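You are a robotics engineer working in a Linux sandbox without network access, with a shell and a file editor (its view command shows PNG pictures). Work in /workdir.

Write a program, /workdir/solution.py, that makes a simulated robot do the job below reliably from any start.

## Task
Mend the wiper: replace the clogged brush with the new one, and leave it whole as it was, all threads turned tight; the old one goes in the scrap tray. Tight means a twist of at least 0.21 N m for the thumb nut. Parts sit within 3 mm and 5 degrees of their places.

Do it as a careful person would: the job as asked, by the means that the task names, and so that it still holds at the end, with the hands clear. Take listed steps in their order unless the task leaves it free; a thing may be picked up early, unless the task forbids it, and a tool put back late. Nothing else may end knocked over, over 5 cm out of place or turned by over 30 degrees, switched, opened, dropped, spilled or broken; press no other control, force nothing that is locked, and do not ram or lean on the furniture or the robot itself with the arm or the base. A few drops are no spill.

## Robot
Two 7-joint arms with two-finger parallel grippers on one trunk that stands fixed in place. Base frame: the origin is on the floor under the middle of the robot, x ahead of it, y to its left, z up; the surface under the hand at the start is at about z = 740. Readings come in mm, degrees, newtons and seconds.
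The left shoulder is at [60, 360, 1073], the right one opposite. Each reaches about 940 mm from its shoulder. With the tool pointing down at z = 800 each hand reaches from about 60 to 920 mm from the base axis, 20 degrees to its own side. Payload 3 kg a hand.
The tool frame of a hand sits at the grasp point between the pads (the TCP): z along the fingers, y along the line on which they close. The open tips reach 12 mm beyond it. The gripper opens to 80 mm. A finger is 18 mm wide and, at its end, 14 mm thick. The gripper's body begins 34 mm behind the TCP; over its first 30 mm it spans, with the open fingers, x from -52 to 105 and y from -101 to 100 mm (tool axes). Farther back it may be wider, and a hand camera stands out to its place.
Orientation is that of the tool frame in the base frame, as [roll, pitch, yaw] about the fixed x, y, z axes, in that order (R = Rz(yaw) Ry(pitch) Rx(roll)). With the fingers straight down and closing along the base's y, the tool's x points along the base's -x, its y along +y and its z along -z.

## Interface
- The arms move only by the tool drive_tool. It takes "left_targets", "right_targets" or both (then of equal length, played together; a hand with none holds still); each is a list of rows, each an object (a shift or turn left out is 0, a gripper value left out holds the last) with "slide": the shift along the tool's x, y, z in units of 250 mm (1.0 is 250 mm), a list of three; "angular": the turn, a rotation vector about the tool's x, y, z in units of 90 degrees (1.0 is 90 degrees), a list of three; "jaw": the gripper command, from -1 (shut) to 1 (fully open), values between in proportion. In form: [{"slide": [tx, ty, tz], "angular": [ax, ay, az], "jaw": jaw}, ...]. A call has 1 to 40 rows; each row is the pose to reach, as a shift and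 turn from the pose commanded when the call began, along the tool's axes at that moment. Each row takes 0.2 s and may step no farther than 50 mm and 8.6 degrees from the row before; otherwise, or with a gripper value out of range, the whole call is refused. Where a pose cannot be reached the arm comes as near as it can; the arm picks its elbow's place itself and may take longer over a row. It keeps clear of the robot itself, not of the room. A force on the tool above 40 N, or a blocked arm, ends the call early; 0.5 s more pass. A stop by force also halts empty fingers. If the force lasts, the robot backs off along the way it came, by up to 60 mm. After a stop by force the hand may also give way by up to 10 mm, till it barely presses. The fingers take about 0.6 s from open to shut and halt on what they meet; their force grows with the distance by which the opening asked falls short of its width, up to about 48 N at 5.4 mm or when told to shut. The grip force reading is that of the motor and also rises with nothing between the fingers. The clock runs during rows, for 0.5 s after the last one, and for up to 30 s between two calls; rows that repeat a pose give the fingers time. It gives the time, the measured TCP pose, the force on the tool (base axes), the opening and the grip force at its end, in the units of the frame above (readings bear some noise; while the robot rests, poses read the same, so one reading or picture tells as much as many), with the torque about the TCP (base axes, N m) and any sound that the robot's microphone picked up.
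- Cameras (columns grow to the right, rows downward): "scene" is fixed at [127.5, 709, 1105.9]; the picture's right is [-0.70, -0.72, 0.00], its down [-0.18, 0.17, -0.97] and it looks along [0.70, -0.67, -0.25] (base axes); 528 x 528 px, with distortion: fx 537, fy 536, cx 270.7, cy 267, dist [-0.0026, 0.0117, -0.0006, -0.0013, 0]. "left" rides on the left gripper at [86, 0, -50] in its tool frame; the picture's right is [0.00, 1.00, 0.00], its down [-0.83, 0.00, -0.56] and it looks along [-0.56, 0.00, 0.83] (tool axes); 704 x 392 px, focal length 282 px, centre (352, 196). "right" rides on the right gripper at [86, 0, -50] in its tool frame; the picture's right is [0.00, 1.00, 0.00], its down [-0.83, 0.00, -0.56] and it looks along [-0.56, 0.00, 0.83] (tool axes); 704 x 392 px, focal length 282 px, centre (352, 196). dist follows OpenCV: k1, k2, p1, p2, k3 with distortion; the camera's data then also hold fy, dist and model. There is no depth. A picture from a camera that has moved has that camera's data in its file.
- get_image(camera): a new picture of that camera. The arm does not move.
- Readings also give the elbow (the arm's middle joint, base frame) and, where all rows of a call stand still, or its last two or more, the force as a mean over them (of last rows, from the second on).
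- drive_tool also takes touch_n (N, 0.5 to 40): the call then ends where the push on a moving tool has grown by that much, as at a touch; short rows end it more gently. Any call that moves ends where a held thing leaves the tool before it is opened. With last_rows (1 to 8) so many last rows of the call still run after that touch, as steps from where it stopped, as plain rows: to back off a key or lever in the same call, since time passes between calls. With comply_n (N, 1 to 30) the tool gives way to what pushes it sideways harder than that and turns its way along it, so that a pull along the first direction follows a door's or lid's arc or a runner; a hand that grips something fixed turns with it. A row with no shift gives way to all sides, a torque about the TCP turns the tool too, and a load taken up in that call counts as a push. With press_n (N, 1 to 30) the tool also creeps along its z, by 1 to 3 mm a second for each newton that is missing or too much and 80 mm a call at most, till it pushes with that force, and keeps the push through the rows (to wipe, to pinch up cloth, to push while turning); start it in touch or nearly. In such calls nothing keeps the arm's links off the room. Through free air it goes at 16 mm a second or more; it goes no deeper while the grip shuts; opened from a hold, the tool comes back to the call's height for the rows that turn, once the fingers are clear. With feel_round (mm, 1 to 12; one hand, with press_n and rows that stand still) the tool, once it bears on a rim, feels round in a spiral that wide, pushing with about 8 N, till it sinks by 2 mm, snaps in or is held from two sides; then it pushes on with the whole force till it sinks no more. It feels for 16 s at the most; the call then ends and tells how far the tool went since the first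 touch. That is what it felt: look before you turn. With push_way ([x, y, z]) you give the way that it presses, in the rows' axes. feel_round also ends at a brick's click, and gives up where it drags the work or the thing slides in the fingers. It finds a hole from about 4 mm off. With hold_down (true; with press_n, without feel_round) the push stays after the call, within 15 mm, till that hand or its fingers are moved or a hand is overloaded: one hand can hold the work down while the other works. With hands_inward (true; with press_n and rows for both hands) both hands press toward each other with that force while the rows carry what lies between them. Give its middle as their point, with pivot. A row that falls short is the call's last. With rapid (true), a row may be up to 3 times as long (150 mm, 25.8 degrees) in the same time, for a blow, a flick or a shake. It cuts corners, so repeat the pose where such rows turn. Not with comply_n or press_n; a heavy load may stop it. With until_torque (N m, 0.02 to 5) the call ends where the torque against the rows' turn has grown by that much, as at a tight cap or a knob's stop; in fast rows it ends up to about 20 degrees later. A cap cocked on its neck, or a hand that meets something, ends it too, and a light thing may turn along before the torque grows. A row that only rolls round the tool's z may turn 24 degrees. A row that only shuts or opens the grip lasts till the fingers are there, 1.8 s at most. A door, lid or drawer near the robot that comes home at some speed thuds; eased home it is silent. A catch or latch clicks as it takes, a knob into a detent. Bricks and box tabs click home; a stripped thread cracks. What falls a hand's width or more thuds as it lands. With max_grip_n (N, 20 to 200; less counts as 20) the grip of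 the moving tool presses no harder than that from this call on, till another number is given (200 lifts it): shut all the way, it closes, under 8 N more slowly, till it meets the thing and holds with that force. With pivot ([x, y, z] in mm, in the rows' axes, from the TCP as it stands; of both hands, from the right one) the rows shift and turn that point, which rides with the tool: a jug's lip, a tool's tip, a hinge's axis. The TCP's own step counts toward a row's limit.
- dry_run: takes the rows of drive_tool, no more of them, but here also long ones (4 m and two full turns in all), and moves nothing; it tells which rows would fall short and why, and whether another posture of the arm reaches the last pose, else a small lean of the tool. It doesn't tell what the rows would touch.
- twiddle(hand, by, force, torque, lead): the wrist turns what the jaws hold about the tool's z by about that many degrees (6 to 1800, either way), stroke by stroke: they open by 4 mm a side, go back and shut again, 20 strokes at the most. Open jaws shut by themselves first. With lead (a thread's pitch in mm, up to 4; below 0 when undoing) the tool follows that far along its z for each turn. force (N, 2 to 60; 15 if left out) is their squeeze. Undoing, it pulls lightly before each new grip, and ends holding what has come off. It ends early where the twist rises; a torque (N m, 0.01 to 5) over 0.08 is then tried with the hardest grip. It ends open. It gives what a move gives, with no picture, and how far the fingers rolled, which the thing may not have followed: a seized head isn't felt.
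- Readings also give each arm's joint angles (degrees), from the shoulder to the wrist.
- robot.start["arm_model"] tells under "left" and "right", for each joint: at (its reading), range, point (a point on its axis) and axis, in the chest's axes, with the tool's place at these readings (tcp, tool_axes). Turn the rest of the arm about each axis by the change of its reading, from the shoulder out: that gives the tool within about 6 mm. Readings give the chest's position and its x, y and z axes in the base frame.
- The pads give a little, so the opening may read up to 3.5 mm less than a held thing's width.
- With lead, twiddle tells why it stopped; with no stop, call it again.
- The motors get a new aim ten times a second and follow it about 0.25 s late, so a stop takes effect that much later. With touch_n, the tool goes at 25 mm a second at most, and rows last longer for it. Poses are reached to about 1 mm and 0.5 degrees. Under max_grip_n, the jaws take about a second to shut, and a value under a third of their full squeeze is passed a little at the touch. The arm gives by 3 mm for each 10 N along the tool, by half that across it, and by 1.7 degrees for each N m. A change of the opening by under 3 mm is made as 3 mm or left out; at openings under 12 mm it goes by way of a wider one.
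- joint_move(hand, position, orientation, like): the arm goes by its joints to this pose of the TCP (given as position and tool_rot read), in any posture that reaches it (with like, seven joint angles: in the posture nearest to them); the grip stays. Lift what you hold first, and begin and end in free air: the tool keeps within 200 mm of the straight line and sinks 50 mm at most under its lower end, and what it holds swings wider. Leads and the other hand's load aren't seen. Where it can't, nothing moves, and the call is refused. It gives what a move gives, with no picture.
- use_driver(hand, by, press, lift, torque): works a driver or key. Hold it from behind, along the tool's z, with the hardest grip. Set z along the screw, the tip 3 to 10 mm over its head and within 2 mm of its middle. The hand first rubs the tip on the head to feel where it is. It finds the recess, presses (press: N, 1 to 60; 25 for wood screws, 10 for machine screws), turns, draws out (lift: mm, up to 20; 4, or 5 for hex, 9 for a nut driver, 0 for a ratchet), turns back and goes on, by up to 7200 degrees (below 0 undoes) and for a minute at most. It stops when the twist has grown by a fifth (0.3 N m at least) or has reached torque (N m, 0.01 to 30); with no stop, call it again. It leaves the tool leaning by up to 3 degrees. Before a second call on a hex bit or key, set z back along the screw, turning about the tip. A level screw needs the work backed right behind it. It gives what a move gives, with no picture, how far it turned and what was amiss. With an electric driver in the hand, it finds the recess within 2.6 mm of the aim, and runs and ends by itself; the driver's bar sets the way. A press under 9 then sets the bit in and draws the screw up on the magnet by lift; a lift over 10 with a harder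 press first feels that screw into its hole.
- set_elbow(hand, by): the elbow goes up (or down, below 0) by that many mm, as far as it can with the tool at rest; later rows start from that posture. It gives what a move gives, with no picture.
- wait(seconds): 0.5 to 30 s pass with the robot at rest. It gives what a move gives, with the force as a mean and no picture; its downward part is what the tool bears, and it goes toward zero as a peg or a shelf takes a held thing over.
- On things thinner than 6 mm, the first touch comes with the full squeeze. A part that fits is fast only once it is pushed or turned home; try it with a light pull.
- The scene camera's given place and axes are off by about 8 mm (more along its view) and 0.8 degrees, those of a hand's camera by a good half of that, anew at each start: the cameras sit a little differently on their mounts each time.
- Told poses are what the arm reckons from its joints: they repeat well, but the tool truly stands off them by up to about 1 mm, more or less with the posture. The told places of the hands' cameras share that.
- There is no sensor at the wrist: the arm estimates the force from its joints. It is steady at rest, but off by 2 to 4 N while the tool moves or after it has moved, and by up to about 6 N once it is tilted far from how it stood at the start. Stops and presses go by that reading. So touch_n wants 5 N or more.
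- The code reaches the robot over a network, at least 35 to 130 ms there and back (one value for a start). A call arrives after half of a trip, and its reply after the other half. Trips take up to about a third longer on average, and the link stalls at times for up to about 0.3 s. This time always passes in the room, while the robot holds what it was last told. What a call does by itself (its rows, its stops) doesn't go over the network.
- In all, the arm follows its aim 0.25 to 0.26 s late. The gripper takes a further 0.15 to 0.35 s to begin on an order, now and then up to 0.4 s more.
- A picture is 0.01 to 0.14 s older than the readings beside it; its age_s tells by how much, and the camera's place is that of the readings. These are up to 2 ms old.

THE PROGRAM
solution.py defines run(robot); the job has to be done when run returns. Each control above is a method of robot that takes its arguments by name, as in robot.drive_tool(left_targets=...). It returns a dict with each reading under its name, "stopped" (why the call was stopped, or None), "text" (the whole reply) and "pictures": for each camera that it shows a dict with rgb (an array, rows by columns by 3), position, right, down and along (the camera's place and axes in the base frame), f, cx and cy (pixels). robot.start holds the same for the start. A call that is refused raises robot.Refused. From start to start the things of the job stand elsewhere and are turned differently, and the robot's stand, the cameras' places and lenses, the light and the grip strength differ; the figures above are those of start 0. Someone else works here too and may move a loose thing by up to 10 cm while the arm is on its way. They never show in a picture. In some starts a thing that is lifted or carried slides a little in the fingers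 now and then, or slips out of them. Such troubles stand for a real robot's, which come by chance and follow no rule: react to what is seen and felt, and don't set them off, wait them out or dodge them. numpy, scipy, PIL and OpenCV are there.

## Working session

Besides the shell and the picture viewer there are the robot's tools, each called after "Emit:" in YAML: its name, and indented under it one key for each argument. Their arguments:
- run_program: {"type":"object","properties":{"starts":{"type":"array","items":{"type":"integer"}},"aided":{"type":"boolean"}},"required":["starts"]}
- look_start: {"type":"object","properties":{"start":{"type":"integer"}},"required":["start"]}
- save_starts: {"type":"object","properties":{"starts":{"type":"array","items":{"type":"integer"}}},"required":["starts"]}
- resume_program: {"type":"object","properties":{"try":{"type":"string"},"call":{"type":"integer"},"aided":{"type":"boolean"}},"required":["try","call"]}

Start 0 reads:
time_s: 0.0
left_position: [536.3, 308.6, 1018.6]
left_tool_rot: [180.0, 0.0, -180.0]
left_force: [0.0, 0.0, 0.0]
left_wrist_torque: [0.0, 0.0, 0.0]
left_grip_width: 80.0
left_gripper_force: 0.1
left_joint angles: [2.5, -8.0, 3.6, 136.0, 0.6, 51.9, 5.7]
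left_elbow: [97.0, 353.0, 1396.8]
right_position: [625.6, -235.1, 1059.5]
right_tool_rot: [-180.0, 0.0, -180.0]
right_force: [0.0, 0.0, 0.0]
right_wrist_torque: [0.0, 0.0, 0.0]
right_grip_width: 80.0
right_gripper_force: 0.0
right_joint angles: [7.8, 5.9, 4.8, 112.9, -0.5, 61.2, 12.9]
right_elbow: [171.9, -338.1, 1378.9]
chest position: [-0.0, 0.0, 1072.9]
chest axes: [[1.0, 0.0, 0.0], [0.0, 1.0, 0.0], [0.0, 0.0, 1.0]]
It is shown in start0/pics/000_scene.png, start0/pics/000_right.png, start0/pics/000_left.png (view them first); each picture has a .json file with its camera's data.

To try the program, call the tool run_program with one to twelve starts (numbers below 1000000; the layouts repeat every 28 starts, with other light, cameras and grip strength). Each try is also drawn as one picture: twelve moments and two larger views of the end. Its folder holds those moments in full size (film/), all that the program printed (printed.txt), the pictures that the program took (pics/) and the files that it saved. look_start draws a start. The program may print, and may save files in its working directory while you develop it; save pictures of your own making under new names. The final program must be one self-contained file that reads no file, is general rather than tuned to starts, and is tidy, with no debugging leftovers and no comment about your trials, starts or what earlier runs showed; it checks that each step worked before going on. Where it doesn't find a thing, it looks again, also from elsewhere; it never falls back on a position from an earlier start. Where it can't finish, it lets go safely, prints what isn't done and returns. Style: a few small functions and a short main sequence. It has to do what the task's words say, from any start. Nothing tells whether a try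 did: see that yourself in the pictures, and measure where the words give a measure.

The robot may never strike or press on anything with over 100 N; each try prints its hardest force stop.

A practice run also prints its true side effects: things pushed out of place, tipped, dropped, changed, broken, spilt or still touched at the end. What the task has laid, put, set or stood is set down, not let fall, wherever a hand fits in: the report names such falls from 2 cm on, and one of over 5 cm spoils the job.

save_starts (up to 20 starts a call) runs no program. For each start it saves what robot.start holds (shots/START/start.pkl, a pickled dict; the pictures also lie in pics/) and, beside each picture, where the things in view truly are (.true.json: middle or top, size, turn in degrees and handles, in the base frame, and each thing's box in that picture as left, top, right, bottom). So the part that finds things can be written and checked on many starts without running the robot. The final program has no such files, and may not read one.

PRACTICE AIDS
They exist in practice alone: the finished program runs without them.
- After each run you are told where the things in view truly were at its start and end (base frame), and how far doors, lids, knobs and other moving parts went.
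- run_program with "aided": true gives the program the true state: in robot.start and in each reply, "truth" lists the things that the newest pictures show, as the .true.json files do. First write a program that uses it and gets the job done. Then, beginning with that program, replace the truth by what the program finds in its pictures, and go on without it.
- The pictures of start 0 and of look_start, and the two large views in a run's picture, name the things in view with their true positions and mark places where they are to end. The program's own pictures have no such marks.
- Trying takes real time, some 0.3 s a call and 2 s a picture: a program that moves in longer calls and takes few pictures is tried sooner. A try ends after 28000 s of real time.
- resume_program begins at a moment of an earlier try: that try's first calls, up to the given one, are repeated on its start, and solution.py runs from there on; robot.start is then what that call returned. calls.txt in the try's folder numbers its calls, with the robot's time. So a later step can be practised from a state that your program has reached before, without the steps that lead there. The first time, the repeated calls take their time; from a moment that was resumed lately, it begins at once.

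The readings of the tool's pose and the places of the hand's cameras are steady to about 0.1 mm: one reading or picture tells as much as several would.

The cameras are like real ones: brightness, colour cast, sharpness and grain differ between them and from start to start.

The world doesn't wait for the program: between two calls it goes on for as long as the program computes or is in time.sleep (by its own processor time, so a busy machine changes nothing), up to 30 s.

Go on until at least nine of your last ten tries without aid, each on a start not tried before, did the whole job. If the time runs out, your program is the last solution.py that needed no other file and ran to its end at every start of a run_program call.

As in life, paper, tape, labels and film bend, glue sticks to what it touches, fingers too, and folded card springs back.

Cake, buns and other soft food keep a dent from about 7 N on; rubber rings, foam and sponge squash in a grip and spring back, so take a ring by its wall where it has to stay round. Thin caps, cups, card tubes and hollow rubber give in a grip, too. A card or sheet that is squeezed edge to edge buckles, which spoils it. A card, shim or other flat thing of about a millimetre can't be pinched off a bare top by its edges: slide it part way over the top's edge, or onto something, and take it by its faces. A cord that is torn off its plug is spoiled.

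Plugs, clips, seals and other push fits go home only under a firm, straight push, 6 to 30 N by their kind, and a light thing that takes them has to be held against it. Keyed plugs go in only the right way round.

```bash
cd /workdir; ls -laR . | head -50; cat start0/pics/*.json; nproc; free -g; python3 -V
```

```text
.:
total 16
drwxr-xr-x  4 agent agent 4096 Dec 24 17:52 .
drwxr-xr-x 22 root  root  4096 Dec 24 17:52 ..
drwxr-xr-x  2 agent agent 4096 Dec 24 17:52 pics
drwxr-xr-x  3 agent agent 4096 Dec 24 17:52 start0

./pics:
total 8
drwxr-xr-x 2 agent agent 4096 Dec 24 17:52 .
drwxr-xr-x 4 agent agent 4096 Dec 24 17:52 ..

./start0:
total 12
drwxr-xr-x 3 agent agent 4096 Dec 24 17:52 .
drwxr-xr-x 4 agent agent 4096 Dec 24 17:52 ..
drwxr-xr-x 2 agent agent 4096 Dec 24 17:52 pics

./start0/pics:
total 1072
drwxr-xr-x 2 agent agent   4096 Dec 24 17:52 .
drwxr-xr-x 3 agent agent   4096 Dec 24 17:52 ..
-rw-r--r-- 1 agent agent    195 Jan  1  1970 000_left.json
-rw-r--r-- 1 agent agent 368667 Jan  1  1970 000_left.png
-rw-r--r-- 1 agent agent    193 Jan  1  1970 000_right.json
-rw-r--r-- 1 agent agent 302954 Jan  1  1970 000_right.png
-rw-r--r-- 1 agent agent    277 Jan  1  1970 000_scene.json
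-rw-r--r-- 1 agent agent 399879 Jan  1  1970 000_scene.png
{"position": [450.1, 309.1, 1069.0], "right": [-0.0008, 1.0, -0.0016], "down": [0.8265, 0.0016, 0.5629], "along": [0.5629, -0.0009, -0.8265], "f": 282.5, "cx": 352.0, "cy": 196.0, "age_s": 0.036}{"position": [538.9, -235.4, 1110.1], "right": [-0.0003, 1.0, -0.0012], "down": [0.8265, 0.001, 0.563], "along": [0.563, -0.0009, -0.8265], "f": 282.5, "cx": 352.0, "cy": 196.0, "age_s": 0.049}{"position": [127.5, 709.0, 1105.9], "right": [-0.6952, -0.7188, 0.0], "down": [-0.1787, 0.1728, -0.9686], "along": [0.6962, -0.6734, -0.2485], "f": 537.0, "cx": 270.7, "cy": 267.0, "fy": 536.0, "dist": [-0.0026, 0.0117, -0.0006, -0.0013, 0], "model": "radial", "age_s": 0.021}2
               total        used        free      shared  buff/cache   available
Mem:               3           0           3           0           0           3
Swap:              0           0           0
Python 3.13.15
```

View /workdir/start0/pics/000_scene.png

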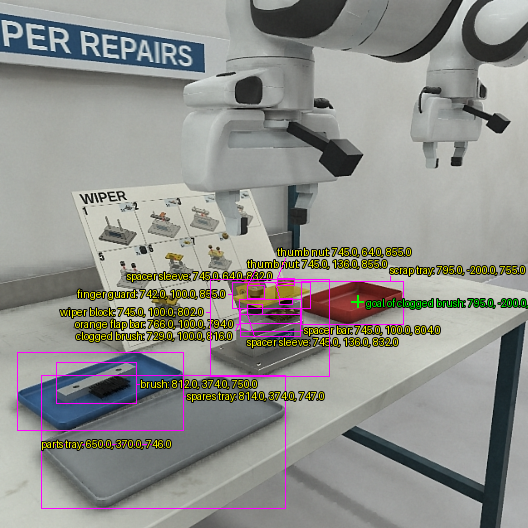

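View /workdir/start0/pics/000_right.png

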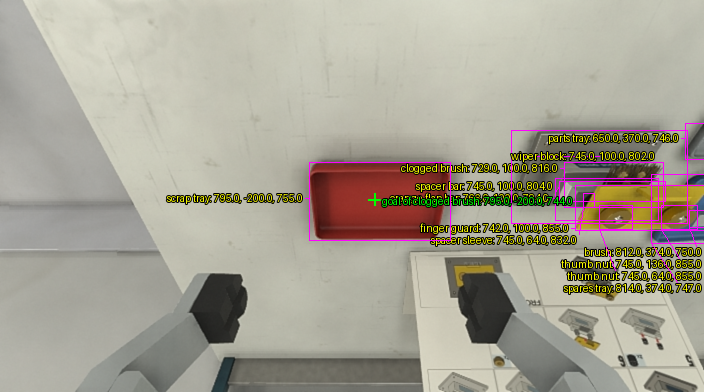

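View /workdir/start0/pics/000_left.png

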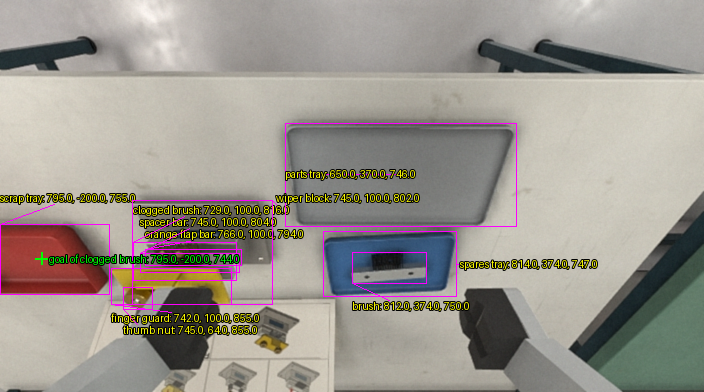

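Emit:
save_starts:
  starts: [0,1,2,3,4,5,6,7,8,9,10,11,12,13]

```text
shots/0: start.pkl, pics/000_scene.true.json, pics/000_right.true.json, pics/000_left.true.json
shots/1: start.pkl, pics/000_scene.true.json, pics/000_right.true.json, pics/000_left.true.json
shots/2: start.pkl, pics/000_scene.true.json, pics/000_right.true.json, pics/000_left.true.json
shots/3: start.pkl, pics/000_scene.true.json, pics/000_right.true.json, pics/000_left.true.json
shots/4: start.pkl, pics/000_scene.true.json, pics/000_right.true.json, pics/000_left.true.json
start 5: the simulator could not run this start; take another
shots/6: start.pkl, pics/000_scene.true.json, pics/000_right.true.json, pics/000_left.true.json
start 7: the simulator could not run this start; take another
shots/8: start.pkl, pics/000_scene.true.json, pics/000_right.true.json, pics/000_left.true.json
shots/9: start.pkl, pics/000_scene.true.json, pics/000_right.true.json, pics/000_left.true.json
start 10: the simulator could not run this start; take another
shots/11: start.pkl, pics/000_scene.true.json, pics/000_right.true.json, pics/000_left.true.json
shots/12: start.pkl, pics/000_scene.true.json, pics/000_right.true.json, pics/000_left.true.json
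shots/13: start.pkl, pics/000_scene.true.json, pics/000_right.true.json, pics/000_left.true.json
```

```bash
cd /workdir; ls -R shots/0; cat shots/0/pics/000_scene.true.json; echo; python3 -c "
import pickle
d=pickle.load(open('shots/0/start.pkl','rb'))
for k,v in d.items():
    if k=='pictures':
        for c,p in v.items():
            print(c,{a:(b if a!='rgb' else b.shape) for a,b in p.items()})
    else: print(k,':',v)
"
```

```text
shots/0:
pics
start.pkl

shots/0/pics:
000_left.json
000_left.png
000_left.true.json
000_right.json
000_right.png
000_right.true.json
000_scene.json
000_scene.png
000_scene.true.json
{"time_s": 0.0, "things": [{"name": "orange flap bar", "centre": [766.0, 100.0, 794.0], "size": [120.0, 67.0, 8.0], "yaw": -90.0, "tilt": 0, "foot_top_z": [790.0, 798.0], "box": [240, 314, 300, 336]}, {"name": "spacer bar", "centre": [745.0, 100.0, 804.0], "size": [120.0, 24.0, 12.0], "yaw": -90.0, "tilt": 0, "foot_top_z": [798.0, 810.0], "box": [240, 308, 300, 331]}, {"name": "brush", "centre": [812.0, 374.0, 750.0], "size": [120.0, 55.0, 12.0], "yaw": -83.0, "tilt": 0, "foot_top_z": [744.0, 756.0], "box": [56, 362, 136, 403]}, {"name": "spacer sleeve", "centre": [745.0, 136.0, 832.0], "size": [24.0, 24.0, 20.0], "yaw": -90.0, "tilt": 0, "foot_top_z": [822.0, 842.0], "box": [247, 304, 262, 314]}, {"name": "spacer sleeve", "centre": [745.0, 64.0, 832.0], "size": [24.0, 24.0, 20.0], "yaw": -90.0, "tilt": 0, "foot_top_z": [822.0, 842.0], "box": [279, 298, 292, 304]}, {"name": "finger guard", "centre": [742.0, 100.0, 855.0], "size": [120.0, 62.0, 26.0], "yaw": -90.0, "tilt": 0, "foot_top_z": [842.0, 868.0], "box": [232, 282, 310, 308]}, {"name": "thumb nut", "centre": [745.0, 136.0, 855.0], "size": [28.0, 28.0, 16.0], "yaw": -90.0, "tilt": 0, "foot_top_z": [847.0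, 863.0], "box": [247, 285, 264, 298]}, {"name": "thumb nut", "centre": [745.0, 64.0, 855.0], "size": [28.0, 28.0, 16.0], "yaw": -90.0, "tilt": 0, "foot_top_z": [847.0, 863.0], "box": [277, 278, 294, 285]}, {"name": "clogged brush", "centre": [729.0, 100.0, 816.0], "size": [120.0, 55.0, 12.0], "yaw": -90.0, "tilt": 0, "foot_top_z": [810.0, 822.0], "box": [239, 299, 301, 323]}, {"name": "scrap", "top": [795.0, -200.0, 744.0], "size": [194.0, 124.0], "yaw": -90.0}, {"name": "parts tray", "centre": [650.0, 370.0, 746.0], "size": [270.0, 150.0, 12.0], "yaw": -90.0, "tilt": 0, "foot_top_z": [740.0, 752.0], "box": [41, 375, 285, 508]}, {"name": "scrap tray", "centre": [795.0, -200.0, 755.0], "size": [200.0, 130.0, 30.0], "yaw": -90.0, "tilt": 0, "foot_top_z": [740.0, 770.0], "box": [301, 281, 403, 324]}, {"name": "wiper block", "centre": [745.0, 100.0, 802.0], "size": [170.0, 120.0, 124.0], "yaw": -90.0, "tilt": 0, "foot_top_z": [740.0, 864.0], "box": [210, 279, 329, 376]}, {"name": "spares tray", "centre": [814.0, 374.0, 747.0], "size": [200.0, 130.0, 14.0], "yaw": -86.0, "tilt": 0, "foot_top_z": [740.0, 754.0], "box": [17, 352, 183, 430]}]}
stopped : None
text : time_s: 0.0
left_position: [536.3, 308.6, 1018.6]
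left_tool_rot: [180.0, 0.0, -180.0]
left_force: [0.0, 0.0, 0.0]
left_wrist_torque: [0.0, 0.0, 0.0]
left_grip_width: 80.0
left_gripper_force: 0.1
left_joint angles: [2.5, -8.0, 3.6, 136.0, 0.6, 51.9, 5.7]
left_elbow: [97.0, 353.0, 1396.8]
right_position: [625.6, -235.1, 1059.5]
right_tool_rot: [-180.0, 0.0, -180.0]
right_force: [0.0, 0.0, 0.0]
right_wrist_torque: [0.0, 0.0, 0.0]
right_grip_width: 80.0
right_gripper_force: 0.0
right_joint angles: [7.8, 5.9, 4.8, 112.9, -0.5, 61.2, 12.9]
right_elbow: [171.9, -338.1, 1378.9]
chest position: [-0.0, 0.0, 1072.9]
chest axes: [[1.0, 0.0, 0.0], [0.0, 1.0, 0.0], [0.0, 0.0, 1.0]]
time_s : 0.0
left_position : [536.3, 308.6, 1018.6]
left_tool_rot : [180.0, 0.0, -180.0]
left_force : [0.0, 0.0, 0.0]
left_wrist_torque : [0.0, 0.0, 0.0]
left_grip_width : 80.0
left_gripper_force : 0.1
left_joint angles : [2.5, -8.0, 3.6, 136.0, 0.6, 51.9, 5.7]
left_elbow : [97.0, 353.0, 1396.8]
right_position : [625.6, -235.1, 1059.5]
right_tool_rot : [-180.0, 0.0, -180.0]
right_force : [0.0, 0.0, 0.0]
right_wrist_torque : [0.0, 0.0, 0.0]
right_grip_width : 80.0
right_gripper_force : 0.0
right_joint angles : [7.8, 5.9, 4.8, 112.9, -0.5, 61.2, 12.9]
right_elbow : [171.9, -338.1, 1378.9]
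chest position : [-0.0, 0.0, 1072.9]
chest axes : [[1.0, 0.0, 0.0], [0.0, 1.0, 0.0], [0.0, 0.0, 1.0]]
scene {'position': array([ 127.5,  709. , 1105.9]), 'right': array([-0.6952, -0.7188,  0.    ]), 'down': array([-0.1787,  0.1728, -0.9686]), 'along': array([ 0.6962, -0.6734, -0.2485]), 'f': 537.0, 'cx': 270.7, 'cy': 267.0, 'fy': 536.0, 'dist': array([-0.0026,  0.0117, -0.0006, -0.0013,  0.    ]), 'model': 'radial', 'age_s': 0.021, 'rgb': (528, 528, 3)}
right {'position': array([ 538.9, -235.4, 1110.1]), 'right': array([-3.0e-04,  1.0e+00, -1.2e-03]), 'down': array([0.8265, 0.001 , 0.563 ]), 'along': array([ 0.563 , -0.0009, -0.8265]), 'f': 282.5, 'cx': 352.0, 'cy': 196.0, 'age_s': 0.049, 'rgb': (392, 704, 3)}
left {'position': array([ 450.1,  309.1, 1069. ]), 'right': array([-8.0e-04,  1.0e+00, -1.6e-03]), 'down': array([0.8265, 0.0016, 0.5629]), 'along': array([ 0.5629, -0.0009, -0.8265]), 'f': 282.5, 'cx': 352.0, 'cy': 196.0, 'age_s': 0.036, 'rgb': (392, 704, 3)}
arm_model : {'left': {'at': [2.53, -8.01, 3.56, 136.05, 0.63, 51.93, 5.66], 'range': [[-164.0, 164.0], [-99.0, 99.0], [-164.0, 164.0], [6.0, 174.0], [-164.0, 164.0], [-33.0, 179.0], [-209.0, 119.0]], 'point': [[60.0, 360.0, 0.0], [60.0, 360.0, 0.0], [16.0, 361.9, 312.9], [97.3, 353.2, 324.4], [448.7, 317.4, 152.6], [448.7, 317.4, 152.6], [536.3, 308.7, 45.7]], 'axis': [[0.0, 0.0, -1.0], [0.0442, 0.999, 0.0], [0.1391, -0.0062, -0.9903], [0.1055, 0.9944, 0.0086], [-0.7835, 0.0778, 0.6165], [0.0988, 0.9951, 0.0], [-0.0003, 0.0, 1.0]], 'slides': [False, False, False, False, False, False, False], 'tcp': [536.3, 308.7, -54.3], 'tool_axes': [[-1.0, 0.0001, -0.0003], [0.0001, 1.0, 0.0], [0.0003, 0.0, -1.0]]}, 'right': {'at': [7.79, 5.92, 4.81, 112.86, -0.54, 61.21, 12.87], 'range': [[-164.0, 164.0], [-99.0, 99.0], [-164.0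, 164.0], [6.0, 174.0], [-164.0, 164.0], [-33.0, 179.0], [-209.0, 119.0]], 'point': [[60.0, -360.0, 0.0], [60.0, -360.0, 0.0], [92.3, -355.6, 314.3], [172.4, -337.7, 305.8], [539.5, -254.8, 193.4], [539.5, -254.8, 193.4], [625.3, -235.2, 86.5]], 'axis': [[0.0, 0.0, 1.0], [-0.1355, 0.9908, 0.0], [0.1021, 0.014, 0.9947], [-0.2177, 0.976, 0.0086], [0.8548, 0.1949, -0.481], [-0.2221, 0.975, 0.0003], [0.0005, 0.0005, -1.0]], 'slides': [False, False, False, False, False, False, False], 'tcp': [625.4, -235.2, -13.5], 'tool_axes': [[-1.0, 0.0007, -0.0005], [0.0007, 1.0, 0.0005], [0.0005, 0.0005, -1.0]]}}
```

Emit:
save_starts:
  starts: [14,15,16,17,18,19,20,21,22,23,24,25,26,27]

```text
shots/14: start.pkl, pics/000_scene.true.json, pics/000_right.true.json, pics/000_left.true.json
shots/15: start.pkl, pics/000_scene.true.json, pics/000_right.true.json, pics/000_left.true.json
shots/16: start.pkl, pics/000_scene.true.json, pics/000_right.true.json, pics/000_left.true.json
shots/17: start.pkl, pics/000_scene.true.json, pics/000_right.true.json, pics/000_left.true.json
shots/18: start.pkl, pics/000_scene.true.json, pics/000_right.true.json, pics/000_left.true.json
shots/19: start.pkl, pics/000_scene.true.json, pics/000_right.true.json, pics/000_left.true.json
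shots/20: start.pkl, pics/000_scene.true.json, pics/000_right.true.json, pics/000_left.true.json
shots/21: start.pkl, pics/000_scene.true.json, pics/000_right.true.json, pics/000_left.true.json
shots/22: start.pkl, pics/000_scene.true.json, pics/000_right.true.json, pics/000_left.true.json
shots/23: start.pkl, pics/000_scene.true.json, pics/000_right.true.json, pics/000_left.true.json
shots/24: start.pkl, pics/000_scene.true.json, pics/000_right.true.json, pics/000_left.true.json
shots/25: start.pkl, pics/000_scene.true.json, pics/000_right.true.json, pics/000_left.true.json
start 26: the simulator could not run this start; take another
shots/27: start.pkl, pics/000_scene.true.json, pics/000_right.true.json, pics/000_left.true.json
```

```bash
cd /workdir; cat > /tmp/sum.py <<'E'
import pickle,json,glob,os
for s in sorted(int(x) for x in os.listdir('shots')):
    if not os.path.exists(f'shots/{s}/start.pkl'): continue
    d=pickle.load(open(f'shots/{s}/start.pkl','rb'))
    print('==',s,d['left_position'],d['left_tool_rot'],d['right_position'],d['right_tool_rot'],d['chest position'],d['pictures']['scene']['position'], d['arm_model']['left']['point'][0])
    T={}
    for c in ('scene','left','right'):
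        for t in json.load(open(f'shots/{s}/pics/000_{c}.true.json'))['things']:
            T[(t['name'],tuple(t.get('centre',t.get('top'))))]=t
    for k in sorted(T):
        t=T[k]
        if t['name']=='scrap':continue
        print('   ',t['name'],k[1],t['size'],t['yaw'],t.get('foot_top_z'))
E
python3 /tmp/sum.py | head -150
```

```text
== 0 [536.3, 308.6, 1018.6] [180.0, 0.0, -180.0] [625.6, -235.1, 1059.5] [-180.0, 0.0, -180.0] [-0.0, 0.0, 1072.9] [ 127.5  709.  1105.9] [60.0, 360.0, 0.0]
    brush (812.0, 374.0, 750.0) [120.0, 55.0, 12.0] -83.0 [744.0, 756.0]
    clogged brush (729.0, 100.0, 816.0) [120.0, 55.0, 12.0] -90.0 [810.0, 822.0]
    finger guard (742.0, 100.0, 855.0) [120.0, 62.0, 26.0] -90.0 [842.0, 868.0]
    orange flap bar (766.0, 100.0, 794.0) [120.0, 67.0, 8.0] -90.0 [790.0, 798.0]
    parts tray (650.0, 370.0, 746.0) [270.0, 150.0, 12.0] -90.0 [740.0, 752.0]
    scrap tray (795.0, -200.0, 755.0) [200.0, 130.0, 30.0] -90.0 [740.0, 770.0]
    spacer bar (745.0, 100.0, 804.0) [120.0, 24.0, 12.0] -90.0 [798.0, 810.0]
    spacer sleeve (745.0, 64.0, 832.0) [24.0, 24.0, 20.0] -90.0 [822.0, 842.0]
    spacer sleeve (745.0, 136.0, 832.0) [24.0, 24.0, 20.0] -90.0 [822.0, 842.0]
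    spares tray (814.0, 374.0, 747.0) [200.0, 130.0, 14.0] -86.0 [740.0, 754.0]
    thumb nut (745.0, 64.0, 855.0) [28.0, 28.0, 16.0] -90.0 [847.0, 863.0]
    thumb nut (745.0, 136.0, 855.0) [28.0, 28.0, 16.0] -90.0 [847.0, 863.0]
    wiper block (745.0, 100.0, 802.0) [170.0, 120.0, 124.0] -90.0 [740.0, 864.0]
== 1 [535.8, 255.8, 1061.0] [180.0, 0.0, -180.0] [641.2, -211.9, 1031.8] [-180.0, 0.0, 180.0] [-0.1, -0.2, 1072.8] [ 489.8  235.  1779.9] [60.0, 360.0, 0.0]
    brush (832.0, 363.0, 750.0) [120.0, 55.0, 12.0] -100.0 [744.0, 756.0]
    clogged brush (729.0, 50.0, 816.0) [120.0, 55.0, 12.0] -90.0 [810.0, 822.0]
    finger guard (742.0, 50.0, 855.0) [120.0, 62.0, 26.0] -90.0 [842.0, 868.0]
    orange flap bar (766.0, 50.0, 794.0) [120.0, 67.0, 8.0] -90.0 [790.0, 798.0]
    parts tray (650.0, 320.0, 746.0) [270.0, 150.0, 12.0] -90.0 [740.0, 752.0]
    scrap tray (795.0, -250.0, 755.0) [200.0, 130.0, 30.0] -90.0 [740.0, 770.0]
    spacer bar (745.0, 50.0, 804.0) [120.0, 24.0, 12.0] -90.0 [798.0, 810.0]
    spacer sleeve (745.0, 14.0, 832.0) [24.0, 24.0, 20.0] -90.0 [822.0, 842.0]
    spares tray (833.0, 363.0, 747.0) [200.0, 130.0, 14.0] -103.0 [740.0, 754.0]
    thumb nut (745.0, 14.0, 855.0) [28.0, 28.0, 16.0] -90.0 [847.0, 863.0]
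    thumb nut (745.0, 86.0, 855.0) [28.0, 28.0, 16.0] -90.0 [847.0, 863.0]
    wiper block (745.0, 50.0, 802.0) [170.0, 120.0, 124.0] -90.0 [740.0, 864.0]
== 2 [618.6, 224.7, 1123.3] [-180.0, 0.0, 180.0] [470.2, -220.9, 1091.9] [-180.0, 0.0, 180.0] [-0.1, 0.1, 1072.9] [ -28.8  899.4 1189.3] [60.0, 360.0, 0.0]
    brush (824.0, 265.0, 750.0) [120.0, 55.0, 12.0] -88.0 [744.0, 756.0]
    clogged brush (729.0, 0.0, 816.0) [120.0, 55.0, 12.0] -90.0 [810.0, 822.0]
    finger guard (742.0, 0.0, 855.0) [120.0, 62.0, 26.0] -90.0 [842.0, 868.0]
    orange flap bar (766.0, 0.0, 794.0) [120.0, 67.0, 8.0] -90.0 [790.0, 798.0]
    parts tray (650.0, 270.0, 746.0) [270.0, 150.0, 12.0] -90.0 [740.0, 752.0]
    spacer bar (745.0, 0.0, 804.0) [120.0, 24.0, 12.0] -90.0 [798.0, 810.0]
    spacer sleeve (745.0, -36.0, 832.0) [24.0, 24.0, 20.0] -90.0 [822.0, 842.0]
    spacer sleeve (745.0, 36.0, 832.0) [24.0, 24.0, 20.0] -90.0 [822.0, 842.0]
    spares tray (825.0, 266.0, 747.0) [200.0, 130.0, 14.0] -91.0 [740.0, 754.0]
    thumb nut (745.0, -36.0, 855.0) [28.0, 28.0, 16.0] -90.0 [847.0, 863.0]
    thumb nut (745.0, 36.0, 855.0) [28.0, 28.0, 16.0] -90.0 [847.0, 863.0]
    wiper block (745.0, 0.0, 802.0) [170.0, 120.0, 124.0] -90.0 [740.0, 864.0]
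== 3 [570.4, 181.9, 1054.0] [-180.0, 0.0, -180.0] [620.5, -218.6, 1046.1] [-180.0, 0.0, 179.9] [0.1, -0.0, 1072.8] [ 551.2  768.2 1141.4] [60.0, 360.0, 0.0]
    brush (810.0, 243.0, 750.0) [120.0, 55.0, 12.0] -84.0 [744.0, 756.0]
    clogged brush (729.0, 0.0, 816.0) [120.0, 55.0, 12.0] -90.0 [810.0, 822.0]
    finger guard (742.0, 0.0, 855.0) [120.0, 62.0, 26.0] -90.0 [842.0, 868.0]
    orange flap bar (766.0, 0.0, 794.0) [120.0, 67.0, 8.0] -90.0 [790.0, 798.0]
    parts tray (650.0, 270.0, 746.0) [270.0, 150.0, 12.0] -90.0 [740.0, 752.0]
    scrap tray (795.0, -300.0, 755.0) [200.0, 130.0, 30.0] -90.0 [740.0, 770.0]
    spacer bar (745.0, 0.0, 804.0) [120.0, 24.0, 12.0] -90.0 [798.0, 810.0]
    spacer sleeve (745.0, 36.0, 832.0) [24.0, 24.0, 20.0] -90.0 [822.0, 842.0]
    spares tray (811.0, 244.0, 747.0) [200.0, 130.0, 14.0] -87.0 [740.0, 754.0]
    thumb nut (745.0, -36.0, 855.0) [28.0, 28.0, 16.0] -90.0 [847.0, 863.0]
    thumb nut (745.0, 36.0, 855.0) [28.0, 28.0, 16.0] -90.0 [847.0, 863.0]
    wiper block (745.0, 0.0, 802.0) [170.0, 120.0, 124.0] -90.0 [740.0, 864.0]
== 4 [506.7, 188.9, 1122.4] [180.0, 0.0, -180.0] [604.7, -282.6, 1097.3] [-180.0, 0.0, -179.9] [0.0, -0.0, 1073.0] [ 534.   218.5 1745.5] [60.0, 360.0, 0.0]
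    brush (818.0, 249.0, 750.0) [120.0, 55.0, 12.0] -81.0 [744.0, 756.0]
    clogged brush (729.0, 0.0, 816.0) [120.0, 55.0, 12.0] -90.0 [810.0, 822.0]
    finger guard (742.0, 0.0, 855.0) [120.0, 62.0, 26.0] -90.0 [842.0, 868.0]
    orange flap bar (766.0, 0.0, 794.0) [120.0, 67.0, 8.0] -90.0 [790.0, 798.0]
    parts tray (650.0, 270.0, 746.0) [270.0, 150.0, 12.0] -90.0 [740.0, 752.0]
    scrap tray (795.0, -300.0, 755.0) [200.0, 130.0, 30.0] -90.0 [740.0, 770.0]
    spacer bar (745.0, 0.0, 804.0) [120.0, 24.0, 12.0] -90.0 [798.0, 810.0]
    thumb nut (745.0, -36.0, 855.0) [28.0, 28.0, 16.0] -90.0 [847.0, 863.0]
    thumb nut (745.0, 36.0, 855.0) [28.0, 28.0, 16.0] -90.0 [847.0, 863.0]
== 6 [638.1, 284.8, 1118.6] [180.0, 0.0, 180.0] [587.6, -289.9, 1046.4] [180.0, 0.0, -180.0] [-0.0, 0.1, 1072.9] [ 361.8  669.9 1263.9] [60.0, 360.0, 0.0]
    brush (861.0, 214.0, 750.0) [120.0, 55.0, 12.0] -63.0 [744.0, 756.0]
    clogged brush (729.0, -50.0, 816.0) [120.0, 55.0, 12.0] -90.0 [810.0, 822.0]
    finger guard (742.0, -50.0, 855.0) [120.0, 62.0, 26.0] -90.0 [842.0, 868.0]
    orange flap bar (766.0, -50.0, 794.0) [120.0, 67.0, 8.0] -90.0 [790.0, 798.0]
    parts tray (650.0, 220.0, 746.0) [270.0, 150.0, 12.0] -90.0 [740.0, 752.0]
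    scrap tray (795.0, -350.0, 755.0) [200.0, 130.0, 30.0] -90.0 [740.0, 770.0]
    spacer bar (745.0, -50.0, 804.0) [120.0, 24.0, 12.0] -90.0 [798.0, 810.0]
    spacer sleeve (745.0, -14.0, 832.0) [24.0, 24.0, 20.0] -90.0 [822.0, 842.0]
    spares tray (862.0, 215.0, 747.0) [200.0, 130.0, 14.0] -66.0 [740.0, 754.0]
    thumb nut (745.0, -86.0, 855.0) [28.0, 28.0, 16.0] -90.0 [847.0, 863.0]
    thumb nut (745.0, -14.0, 855.0) [28.0, 28.0, 16.0] -90.0 [847.0, 863.0]
    wiper block (745.0, -50.0, 802.0) [170.0, 120.0, 124.0] -90.0 [740.0, 864.0]
== 8 [552.2, 318.1, 1046.3] [179.9, 0.0, 179.8] [617.6, -117.2, 1035.6] [180.0, 0.0, -179.9] [0.1, -0.1, 1072.8] [  96.5 1129.  1178.9] [60.0, 360.0, 0.0]
    brush (866.0, 373.0, 750.0) [120.0, 55.0, 12.0] -108.0 [744.0, 756.0]
    clogged brush (729.0, 100.0, 816.0) [120.0, 55.0, 12.0] -90.0 [810.0, 822.0]
    finger guard (742.0, 100.0, 855.0) [120.0, 62.0, 26.0] -90.0 [842.0, 868.0]
    orange flap bar (766.0, 100.0, 794.0) [120.0, 67.0, 8.0] -90.0 [790.0, 798.0]
    parts tray (650.0, 370.0, 746.0) [270.0, 150.0, 12.0] -90.0 [740.0, 752.0]
    scrap tray (795.0, -200.0, 755.0) [200.0, 130.0, 30.0] -90.0 [740.0, 770.0]
    spacer bar (745.0, 100.0, 804.0) [120.0, 24.0, 12.0] -90.0 [798.0, 810.0]
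    spacer sleeve (745.0, 64.0, 832.0) [24.0, 24.0, 20.0] -90.0 [822.0, 842.0]
    spacer sleeve (745.0, 136.0, 832.0) [24.0, 24.0, 20.0] -90.0 [822.0, 842.0]
    spares tray (868.0, 374.0, 747.0) [200.0, 130.0, 14.0] -111.0 [740.0, 754.0]
    thumb nut (745.0, 64.0, 855.0) [28.0, 28.0, 16.0] -90.0 [847.0, 863.0]
    thumb nut (745.0, 136.0, 855.0) [28.0, 28.0, 16.0] -90.0 [847.0, 863.0]
    wiper block (745.0, 100.0, 802.0) [170.0, 120.0, 124.0] -90.0 [740.0, 864.0]
== 9 [544.7, 248.8, 1110.4] [180.0, 0.0, 180.0] [580.7, -284.8, 1069.8] [180.0, 0.0, 180.0] [-0.2, -0.1, 1073.0] [ 328.4  147.1 2094.9] [60.0, 360.0, 0.0]
    brush (807.0, 283.0, 750.0) [120.0, 55.0, 12.0] -88.0 [744.0, 756.0]
    clogged brush (729.0, 0.0, 816.0) [120.0, 55.0, 12.0] -90.0 [810.0, 822.0]
    finger guard (742.0, 0.0, 855.0) [120.0, 62.0, 26.0] -90.0 [842.0, 868.0]
    orange flap bar (766.0, 0.0, 794.0) [120.0, 67.0, 8.0] -90.0 [790.0, 798.0]
    parts tray (650.0, 270.0, 746.0) [270.0, 150.0, 12.0] -90.0 [740.0, 752.0]
    scrap tray (795.0, -300.0, 755.0) [200.0, 130.0, 30.0] -90.0 [740.0, 770.0]
    spacer bar (745.0, 0.0, 804.0) [120.0, 24.0, 12.0] -90.0 [798.0, 810.0]
    thumb nut (745.0, -36.0, 855.0) [28.0, 28.0, 16.0] -90.0 [847.0, 863.0]
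    thumb nut (745.0, 36.0, 855.0) [28.0, 28.0, 16.0] -90.0 [847.0, 863.0]
== 11 [514.2, 190.7, 1039.4] [180.0, 0.0, -180.0] [491.3, -234.0, 1124.1] [180.0, 0.0, 180.0] [-0.0, -0.1, 1073.2] [ 560.8  125.8 1750.1] [60.0, 360.0, 0.0]
    brush (835.0, 216.0, 750.0) [120.0, 55.0, 12.0] -92.0 [744.0, 756.0]
    clogged brush (729.0, 0.0, 816.0) [120.0, 55.0, 12.0] -90.0 [810.0, 822.0]
    finger guard (742.0, 0.0, 855.0) [120.0, 62.0, 26.0] -90.0 [842.0, 868.0]
    orange flap bar (766.0, 0.0, 794.0) [120.0, 67.0, 8.0] -90.0 [790.0, 798.0]
    parts tray (650.0, 270.0, 746.0) [270.0, 150.0, 12.0] -90.0 [740.0, 752.0]
    spacer bar (745.0, 0.0, 804.0) [120.0, 24.0, 12.0] -90.0 [798.0, 810.0]
    spares tray (836.0, 217.0, 747.0) [200.0, 130.0, 14.0] -95.0 [740.0, 754.0]
    thumb nut (745.0, -36.0, 855.0) [28.0, 28.0, 16.0] -90.0 [847.0, 863.0]
    thumb nut (745.0, 36.0, 855.0) [28.0, 28.0, 16.0] -90.0 [847.0, 863.0]
    wiper block (745.0, 0.0, 802.0) [170.0, 120.0, 124.0] -90.0 [740.0, 864.0]
== 12 [515.0, 218.4, 1075.0] [-180.0, 0.0, 180.0] [548.9, -215.6, 1030.3] [179.9, -0.1, 179.7] [-0.2, 0.1, 1073.2] [ 456.4  -39.7 1805.8] [60.0, 360.0, 0.0]
    brush (852.0, 299.0, 750.0) [120.0, 55.0, 12.0] -60.0 [744.0, 756.0]
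    clogged brush (729.0, 0.0, 816.0) [120.0, 55.0, 12.0] -90.0 [810.0, 822.0]
    finger guard (742.0, 0.0, 855.0) [120.0, 62.0, 26.0] -90.0 [842.0, 868.0]
    orange flap bar (766.0, 0.0, 794.0) [120.0, 67.0, 8.0] -90.0 [790.0, 798.0]
    parts tray (650.0, 270.0, 746.0) [270.0, 150.0, 12.0] -90.0 [740.0, 752.0]
    scrap tray (795.0, -300.0, 755.0) [200.0, 130.0, 30.0] -90.0 [740.0, 770.0]
    spacer bar (745.0, 0.0, 804.0) [120.0, 24.0, 12.0] -90.0 [798.0, 810.0]
    thumb nut (745.0, -36.0, 855.0) [28.0, 28.0, 16.0] -90.0 [847.0, 863.0]
    thumb nut (745.0, 36.0, 855.0) [28.0, 28.0, 16.0] -90.0 [847.0, 863.0]
    wiper block (745.0, 0.0, 802.0) [170.0, 120.0, 124.0] -90.0 [740.0, 864.0]
== 13 [646.4, 247.7, 1035.3] [-180.0, 0.0, -180.0] [587.5, -300.4, 1060.5] [-180.0, 0.0, -180.0] [0.0, -0.1, 1072.9] [ 168.8  629.  1091.3] [60.0, 360.0, 0.0]
    brush (858.0, 256.0, 750.0) [120.0, 55.0, 12.0] -80.0 [744.0, 756.0]
    clogged brush (729.0, 0.0, 816.0) [120.0, 55.0, 12.0] -90.0 [810.0, 822.0]
    finger guard (742.0, 0.0, 855.0) [120.0, 62.0, 26.0] -90.0 [842.0, 868.0]
    orange flap bar (766.0, 0.0, 794.0) [120.0, 67.0, 8.0] -90.0 [790.0, 798.0]
    parts tray (650.0, 270.0, 746.0) [270.0, 150.0, 12.0] -90.0 [740.0, 752.0]
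    scrap tray (795.0, -300.0, 755.0) [200.0, 130.0, 30.0] -90.0 [740.0, 770.0]
    spacer bar (745.0, 0.0, 804.0) [120.0, 24.0, 12.0] -90.0 [798.0, 810.0]
    spacer sleeve (745.0, -36.0, 832.0) [24.0, 24.0, 20.0] -90.0 [822.0, 842.0]
    spacer sleeve (745.0, 36.0, 832.0) [24.0, 24.0, 20.0] -90.0 [822.0, 842.0]
    spares tray (859.0, 257.0, 747.0) [200.0, 130.0, 14.0] -83.0 [740.0, 754.0]
    thumb nut (745.0, -36.0, 855.0) [28.0, 28.0, 16.0] -90.0 [847.0, 863.0]
    thumb nut (745.0, 36.0, 855.0) [28.0, 28.0, 16.0] -90.0 [847.0, 863.0]
    wiper block (745.0, 0.0, 802.0) [170.0, 120.0, 124.0] -90.0 [740.0, 864.0]
== 14 [501.7, 209.5, 1117.8] [180.0, 0.0, 180.0] [617.1, -314.4, 1026.1] [-180.0, 0.0, 180.0] [-0.0, 0.1, 1073.0] [ 519.9  972.1 1531.9] [60.0, 360.0, 0.0]
    brush (824.0, 234.0, 750.0) [120.0, 55.0, 12.0] -86.0 [744.0, 756.0]
    clogged brush (729.0, 0.0, 816.0) [120.0, 55.0, 12.0] -90.0 [810.0, 822.0]
    finger guard (742.0, 0.0, 855.0) [120.0, 62.0, 26.0] -90.0 [842.0, 868.0]
    orange flap bar (766.0, 0.0, 794.0) [120.0, 67.0, 8.0] -90.0 [790.0, 798.0]
    parts tray (650.0, 270.0, 746.0) [270.0, 150.0, 12.0] -90.0 [740.0, 752.0]
    scrap tray (795.0, -300.0, 755.0) [200.0, 130.0, 30.0] -90.0 [740.0, 770.0]
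    spacer bar (745.0, 0.0, 804.0) [120.0, 24.0, 12.0] -90.0 [798.0, 810.0]
    spacer sleeve (745.0, -36.0, 832.0) [24.0, 24.0, 20.0] -90.0 [822.0, 842.0]
    spacer sleeve (745.0, 36.0, 832.0) [24.0, 24.0, 20.0] -90.0 [822.0, 842.0]
    thumb nut (745.0, -36.0, 855.0) [28.0, 28.0, 16.0] -90.0 [847.0, 863.0]
    thumb nut (745.0, 36.0, 855.0) [28.0, 28.0, 16.0] -90.0 [847.0, 863.0]
    wiper block (745.0, 0.0, 802.0) [170.0, 120.0, 124.0] -90.0 [740.0, 864.0]
== 15 [591.1, 158.7, 1057.1] [180.0, 0.0, -180.0] [555.6, -349.5, 1077.3] [-180.0, 0.0, 180.0] [-0.0, 0.2, 1073.1] [ 542.    21.3 1760.5] [60.0, 360.0, 0.0]Traceback (most recent call last):
  File "/tmp/sum.py", line 13, in <module>
    print('   ',t['name'],k[1],t['size'],t['yaw'],t.get('foot_top_z'))
    ~~~~~^^^^^^^^^^^^^^^^^^^^^^^^^^^^^^^^^^^^^^^^^^^^^^^^^^^^^^^^^^^^^
BrokenPipeError: [Errno 32] Broken pipe
```

View /workdir/shots/0/pics/000_scene.png

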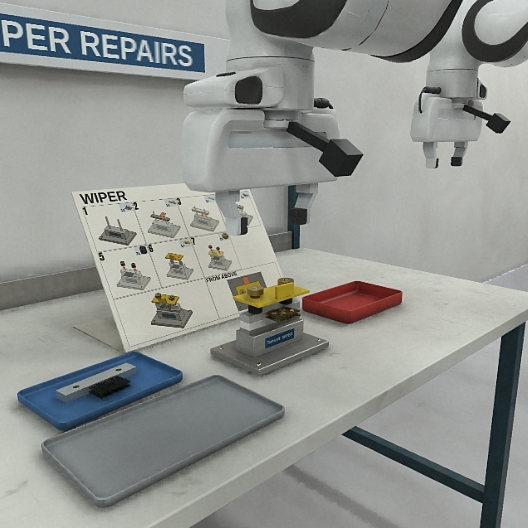

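```bash
cd /workdir; cat > /tmp/sum2.py <<'E'
import pickle,json,glob,os
for s in sorted(int(x) for x in os.listdir('shots')):
    if not os.path.exists(f'shots/{s}/start.pkl'): continue
    d=pickle.load(open(f'shots/{s}/start.pkl','rb'))
    T={}
    for c in ('scene','left','right'):
        for t in json.load(open(f'shots/{s}/pics/000_{c}.true.json'))['things']:
            T[t['name']]=t
    def f(n):
        t=T.get(n)
        return '-' if t is None else '%d,%d,%d/%d'%(*t['centre'],t['yaw'])
    print(s,'|'.join(f(n) for n in ['finger guard','clogged brush','brush','spares tray','parts tray','scrap tray']), [int(x) for x in d['pictures']['scene']['position']],d['pictures']['scene']['rgb'].shape[:2],round(d['pictures']['left']['f']), d['pictures']['left']['rgb'].shape[:2], set(T)-{'finger guard','clogged brush','brush','spares tray','parts tray','scrap tray','scrap','thumb nut','spacer sleeve','wiper block','spacer bar','orange flap bar'})
E
python3 /tmp/sum2.py
python3 - <<'E'
import cv2,os,numpy as np
ims=[]
for s in sorted(int(x) for x in os.listdir('shots')):
    p=f'shots/{s}/pics/000_scene.png'
    if os.path.exists(p):
        im=cv2.resize(cv2.imread(p),(400,400));cv2.putText(im,str(s),(5,30),0,1,(0,0,255),2);ims.append(im)
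while len(ims)%4: ims.append(np.zeros_like(ims[0]))
cv2.imwrite('/tmp/m1.png',np.vstack([np.hstack(ims[i:i+4]) for i in range(0,12,4)]))
cv2.imwrite('/tmp/m2.png',np.vstack([np.hstack(ims[i:i+4]) for i in range(12,24,4)]))
E
```

```text
0 742,100,855/-90|729,100,816/-90|812,374,750/-83|814,374,747/-86|650,370,746/-90|795,-200,755/-90 [127, 709, 1105] (528, 528) 282 (392, 704) set()
1 742,50,855/-90|729,50,816/-90|832,363,750/-100|833,363,747/-103|650,320,746/-90|795,-250,755/-90 [489, 235, 1779] (528, 528) 282 (392, 704) set()
2 742,0,855/-90|729,0,816/-90|824,265,750/-88|825,266,747/-91|650,270,746/-90|- [-28, 899, 1189] (528, 528) 282 (392, 704) set()
3 742,0,855/-90|729,0,816/-90|810,243,750/-84|811,244,747/-87|650,270,746/-90|795,-300,755/-90 [551, 768, 1141] (528, 528) 282 (392, 704) set()
4 742,0,855/-90|729,0,816/-90|818,249,750/-81|-|650,270,746/-90|795,-300,755/-90 [534, 218, 1745] (528, 528) 282 (392, 704) set()
6 742,-50,855/-90|729,-50,816/-90|861,214,750/-63|862,215,747/-66|650,220,746/-90|795,-350,755/-90 [361, 669, 1263] (528, 528) 282 (392, 704) set()
8 742,100,855/-90|729,100,816/-90|866,373,750/-108|868,374,747/-111|650,370,746/-90|795,-200,755/-90 [96, 1129, 1178] (528, 528) 282 (392, 704) set()
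9 742,0,855/-90|729,0,816/-90|807,283,750/-88|-|650,270,746/-90|795,-300,755/-90 [328, 147, 2094] (528, 528) 282 (392, 704) set()
11 742,0,855/-90|729,0,816/-90|835,216,750/-92|836,217,747/-95|650,270,746/-90|- [560, 125, 1750] (528, 528) 282 (392, 704) set()
12 742,0,855/-90|729,0,816/-90|852,299,750/-60|-|650,270,746/-90|795,-300,755/-90 [456, -39, 1805] (528, 528) 282 (392, 704) set()
13 742,0,855/-90|729,0,816/-90|858,256,750/-80|859,257,747/-83|650,270,746/-90|795,-300,755/-90 [168, 629, 1091] (528, 528) 282 (392, 704) set()
14 742,0,855/-90|729,0,816/-90|824,234,750/-86|-|650,270,746/-90|795,-300,755/-90 [519, 972, 1531] (528, 528) 282 (392, 704) set()
15 742,-50,855/-90|729,-50,816/-90|823,169,750/-82|824,170,747/-85|650,220,746/-90|795,-350,755/-90 [542, 21, 1760] (528, 528) 282 (392, 704) set()
16 742,50,855/-90|729,50,816/-90|840,318,750/-81|-|650,320,746/-90|795,-250,755/-90 [-37, 971, 1133] (528, 528) 282 (392, 704) set()
17 742,0,855/-90|729,0,816/-90|834,318,750/-80|-|650,270,746/-90|795,-300,755/-90 [529, 97, 1806] (528, 528) 282 (392, 704) set()
18 742,50,855/-90|729,50,816/-90|822,369,750/-76|824,370,747/-79|650,320,746/-90|795,-250,755/-90 [-185, 872, 1153] (528, 528) 282 (392, 704) set()
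19 742,-50,855/-90|729,-50,816/-90|849,198,750/-80|850,199,747/-83|650,220,746/-90|- [-133, 735, 1221] (528, 528) 282 (392, 704) set()
20 742,-100,855/-90|729,-100,816/-90|824,182,750/-78|826,183,747/-81|650,170,746/-90|795,-400,755/-90 [463, 71, 1769] (528, 528) 282 (392, 704) set()
21 742,0,855/-90|729,0,816/-90|823,300,750/-89|824,301,747/-92|650,270,746/-90|795,-300,755/-90 [557, -573, 1599] (528, 528) 282 (392, 704) set()
22 742,100,855/-90|729,100,816/-90|849,405,750/-69|850,406,747/-72|650,370,746/-90|795,-200,755/-90 [476, -103, 1790] (528, 528) 282 (392, 704) set()
23 742,0,855/-90|729,0,816/-90|896,259,750/-98|-|650,270,746/-90|795,-300,755/-90 [-188, -853, 1194] (528, 528) 282 (392, 704) set()
24 742,0,855/-90|729,0,816/-90|821,261,750/-92|823,262,747/-95|650,270,746/-90|795,-300,755/-90 [515, -540, 1607] (528, 528) 282 (392, 704) set()
25 742,0,855/-90|729,0,816/-90|823,279,750/-95|824,279,747/-98|650,270,746/-90|795,-300,755/-90 [533, 71, 1779] (528, 528) 282 (392, 704) set()
27 742,0,855/-90|729,0,816/-90|843,272,750/-84|845,273,747/-87|650,270,746/-90|795,-300,755/-90 [547, -336, 1746] (528, 528) 282 (392, 704) set()
```

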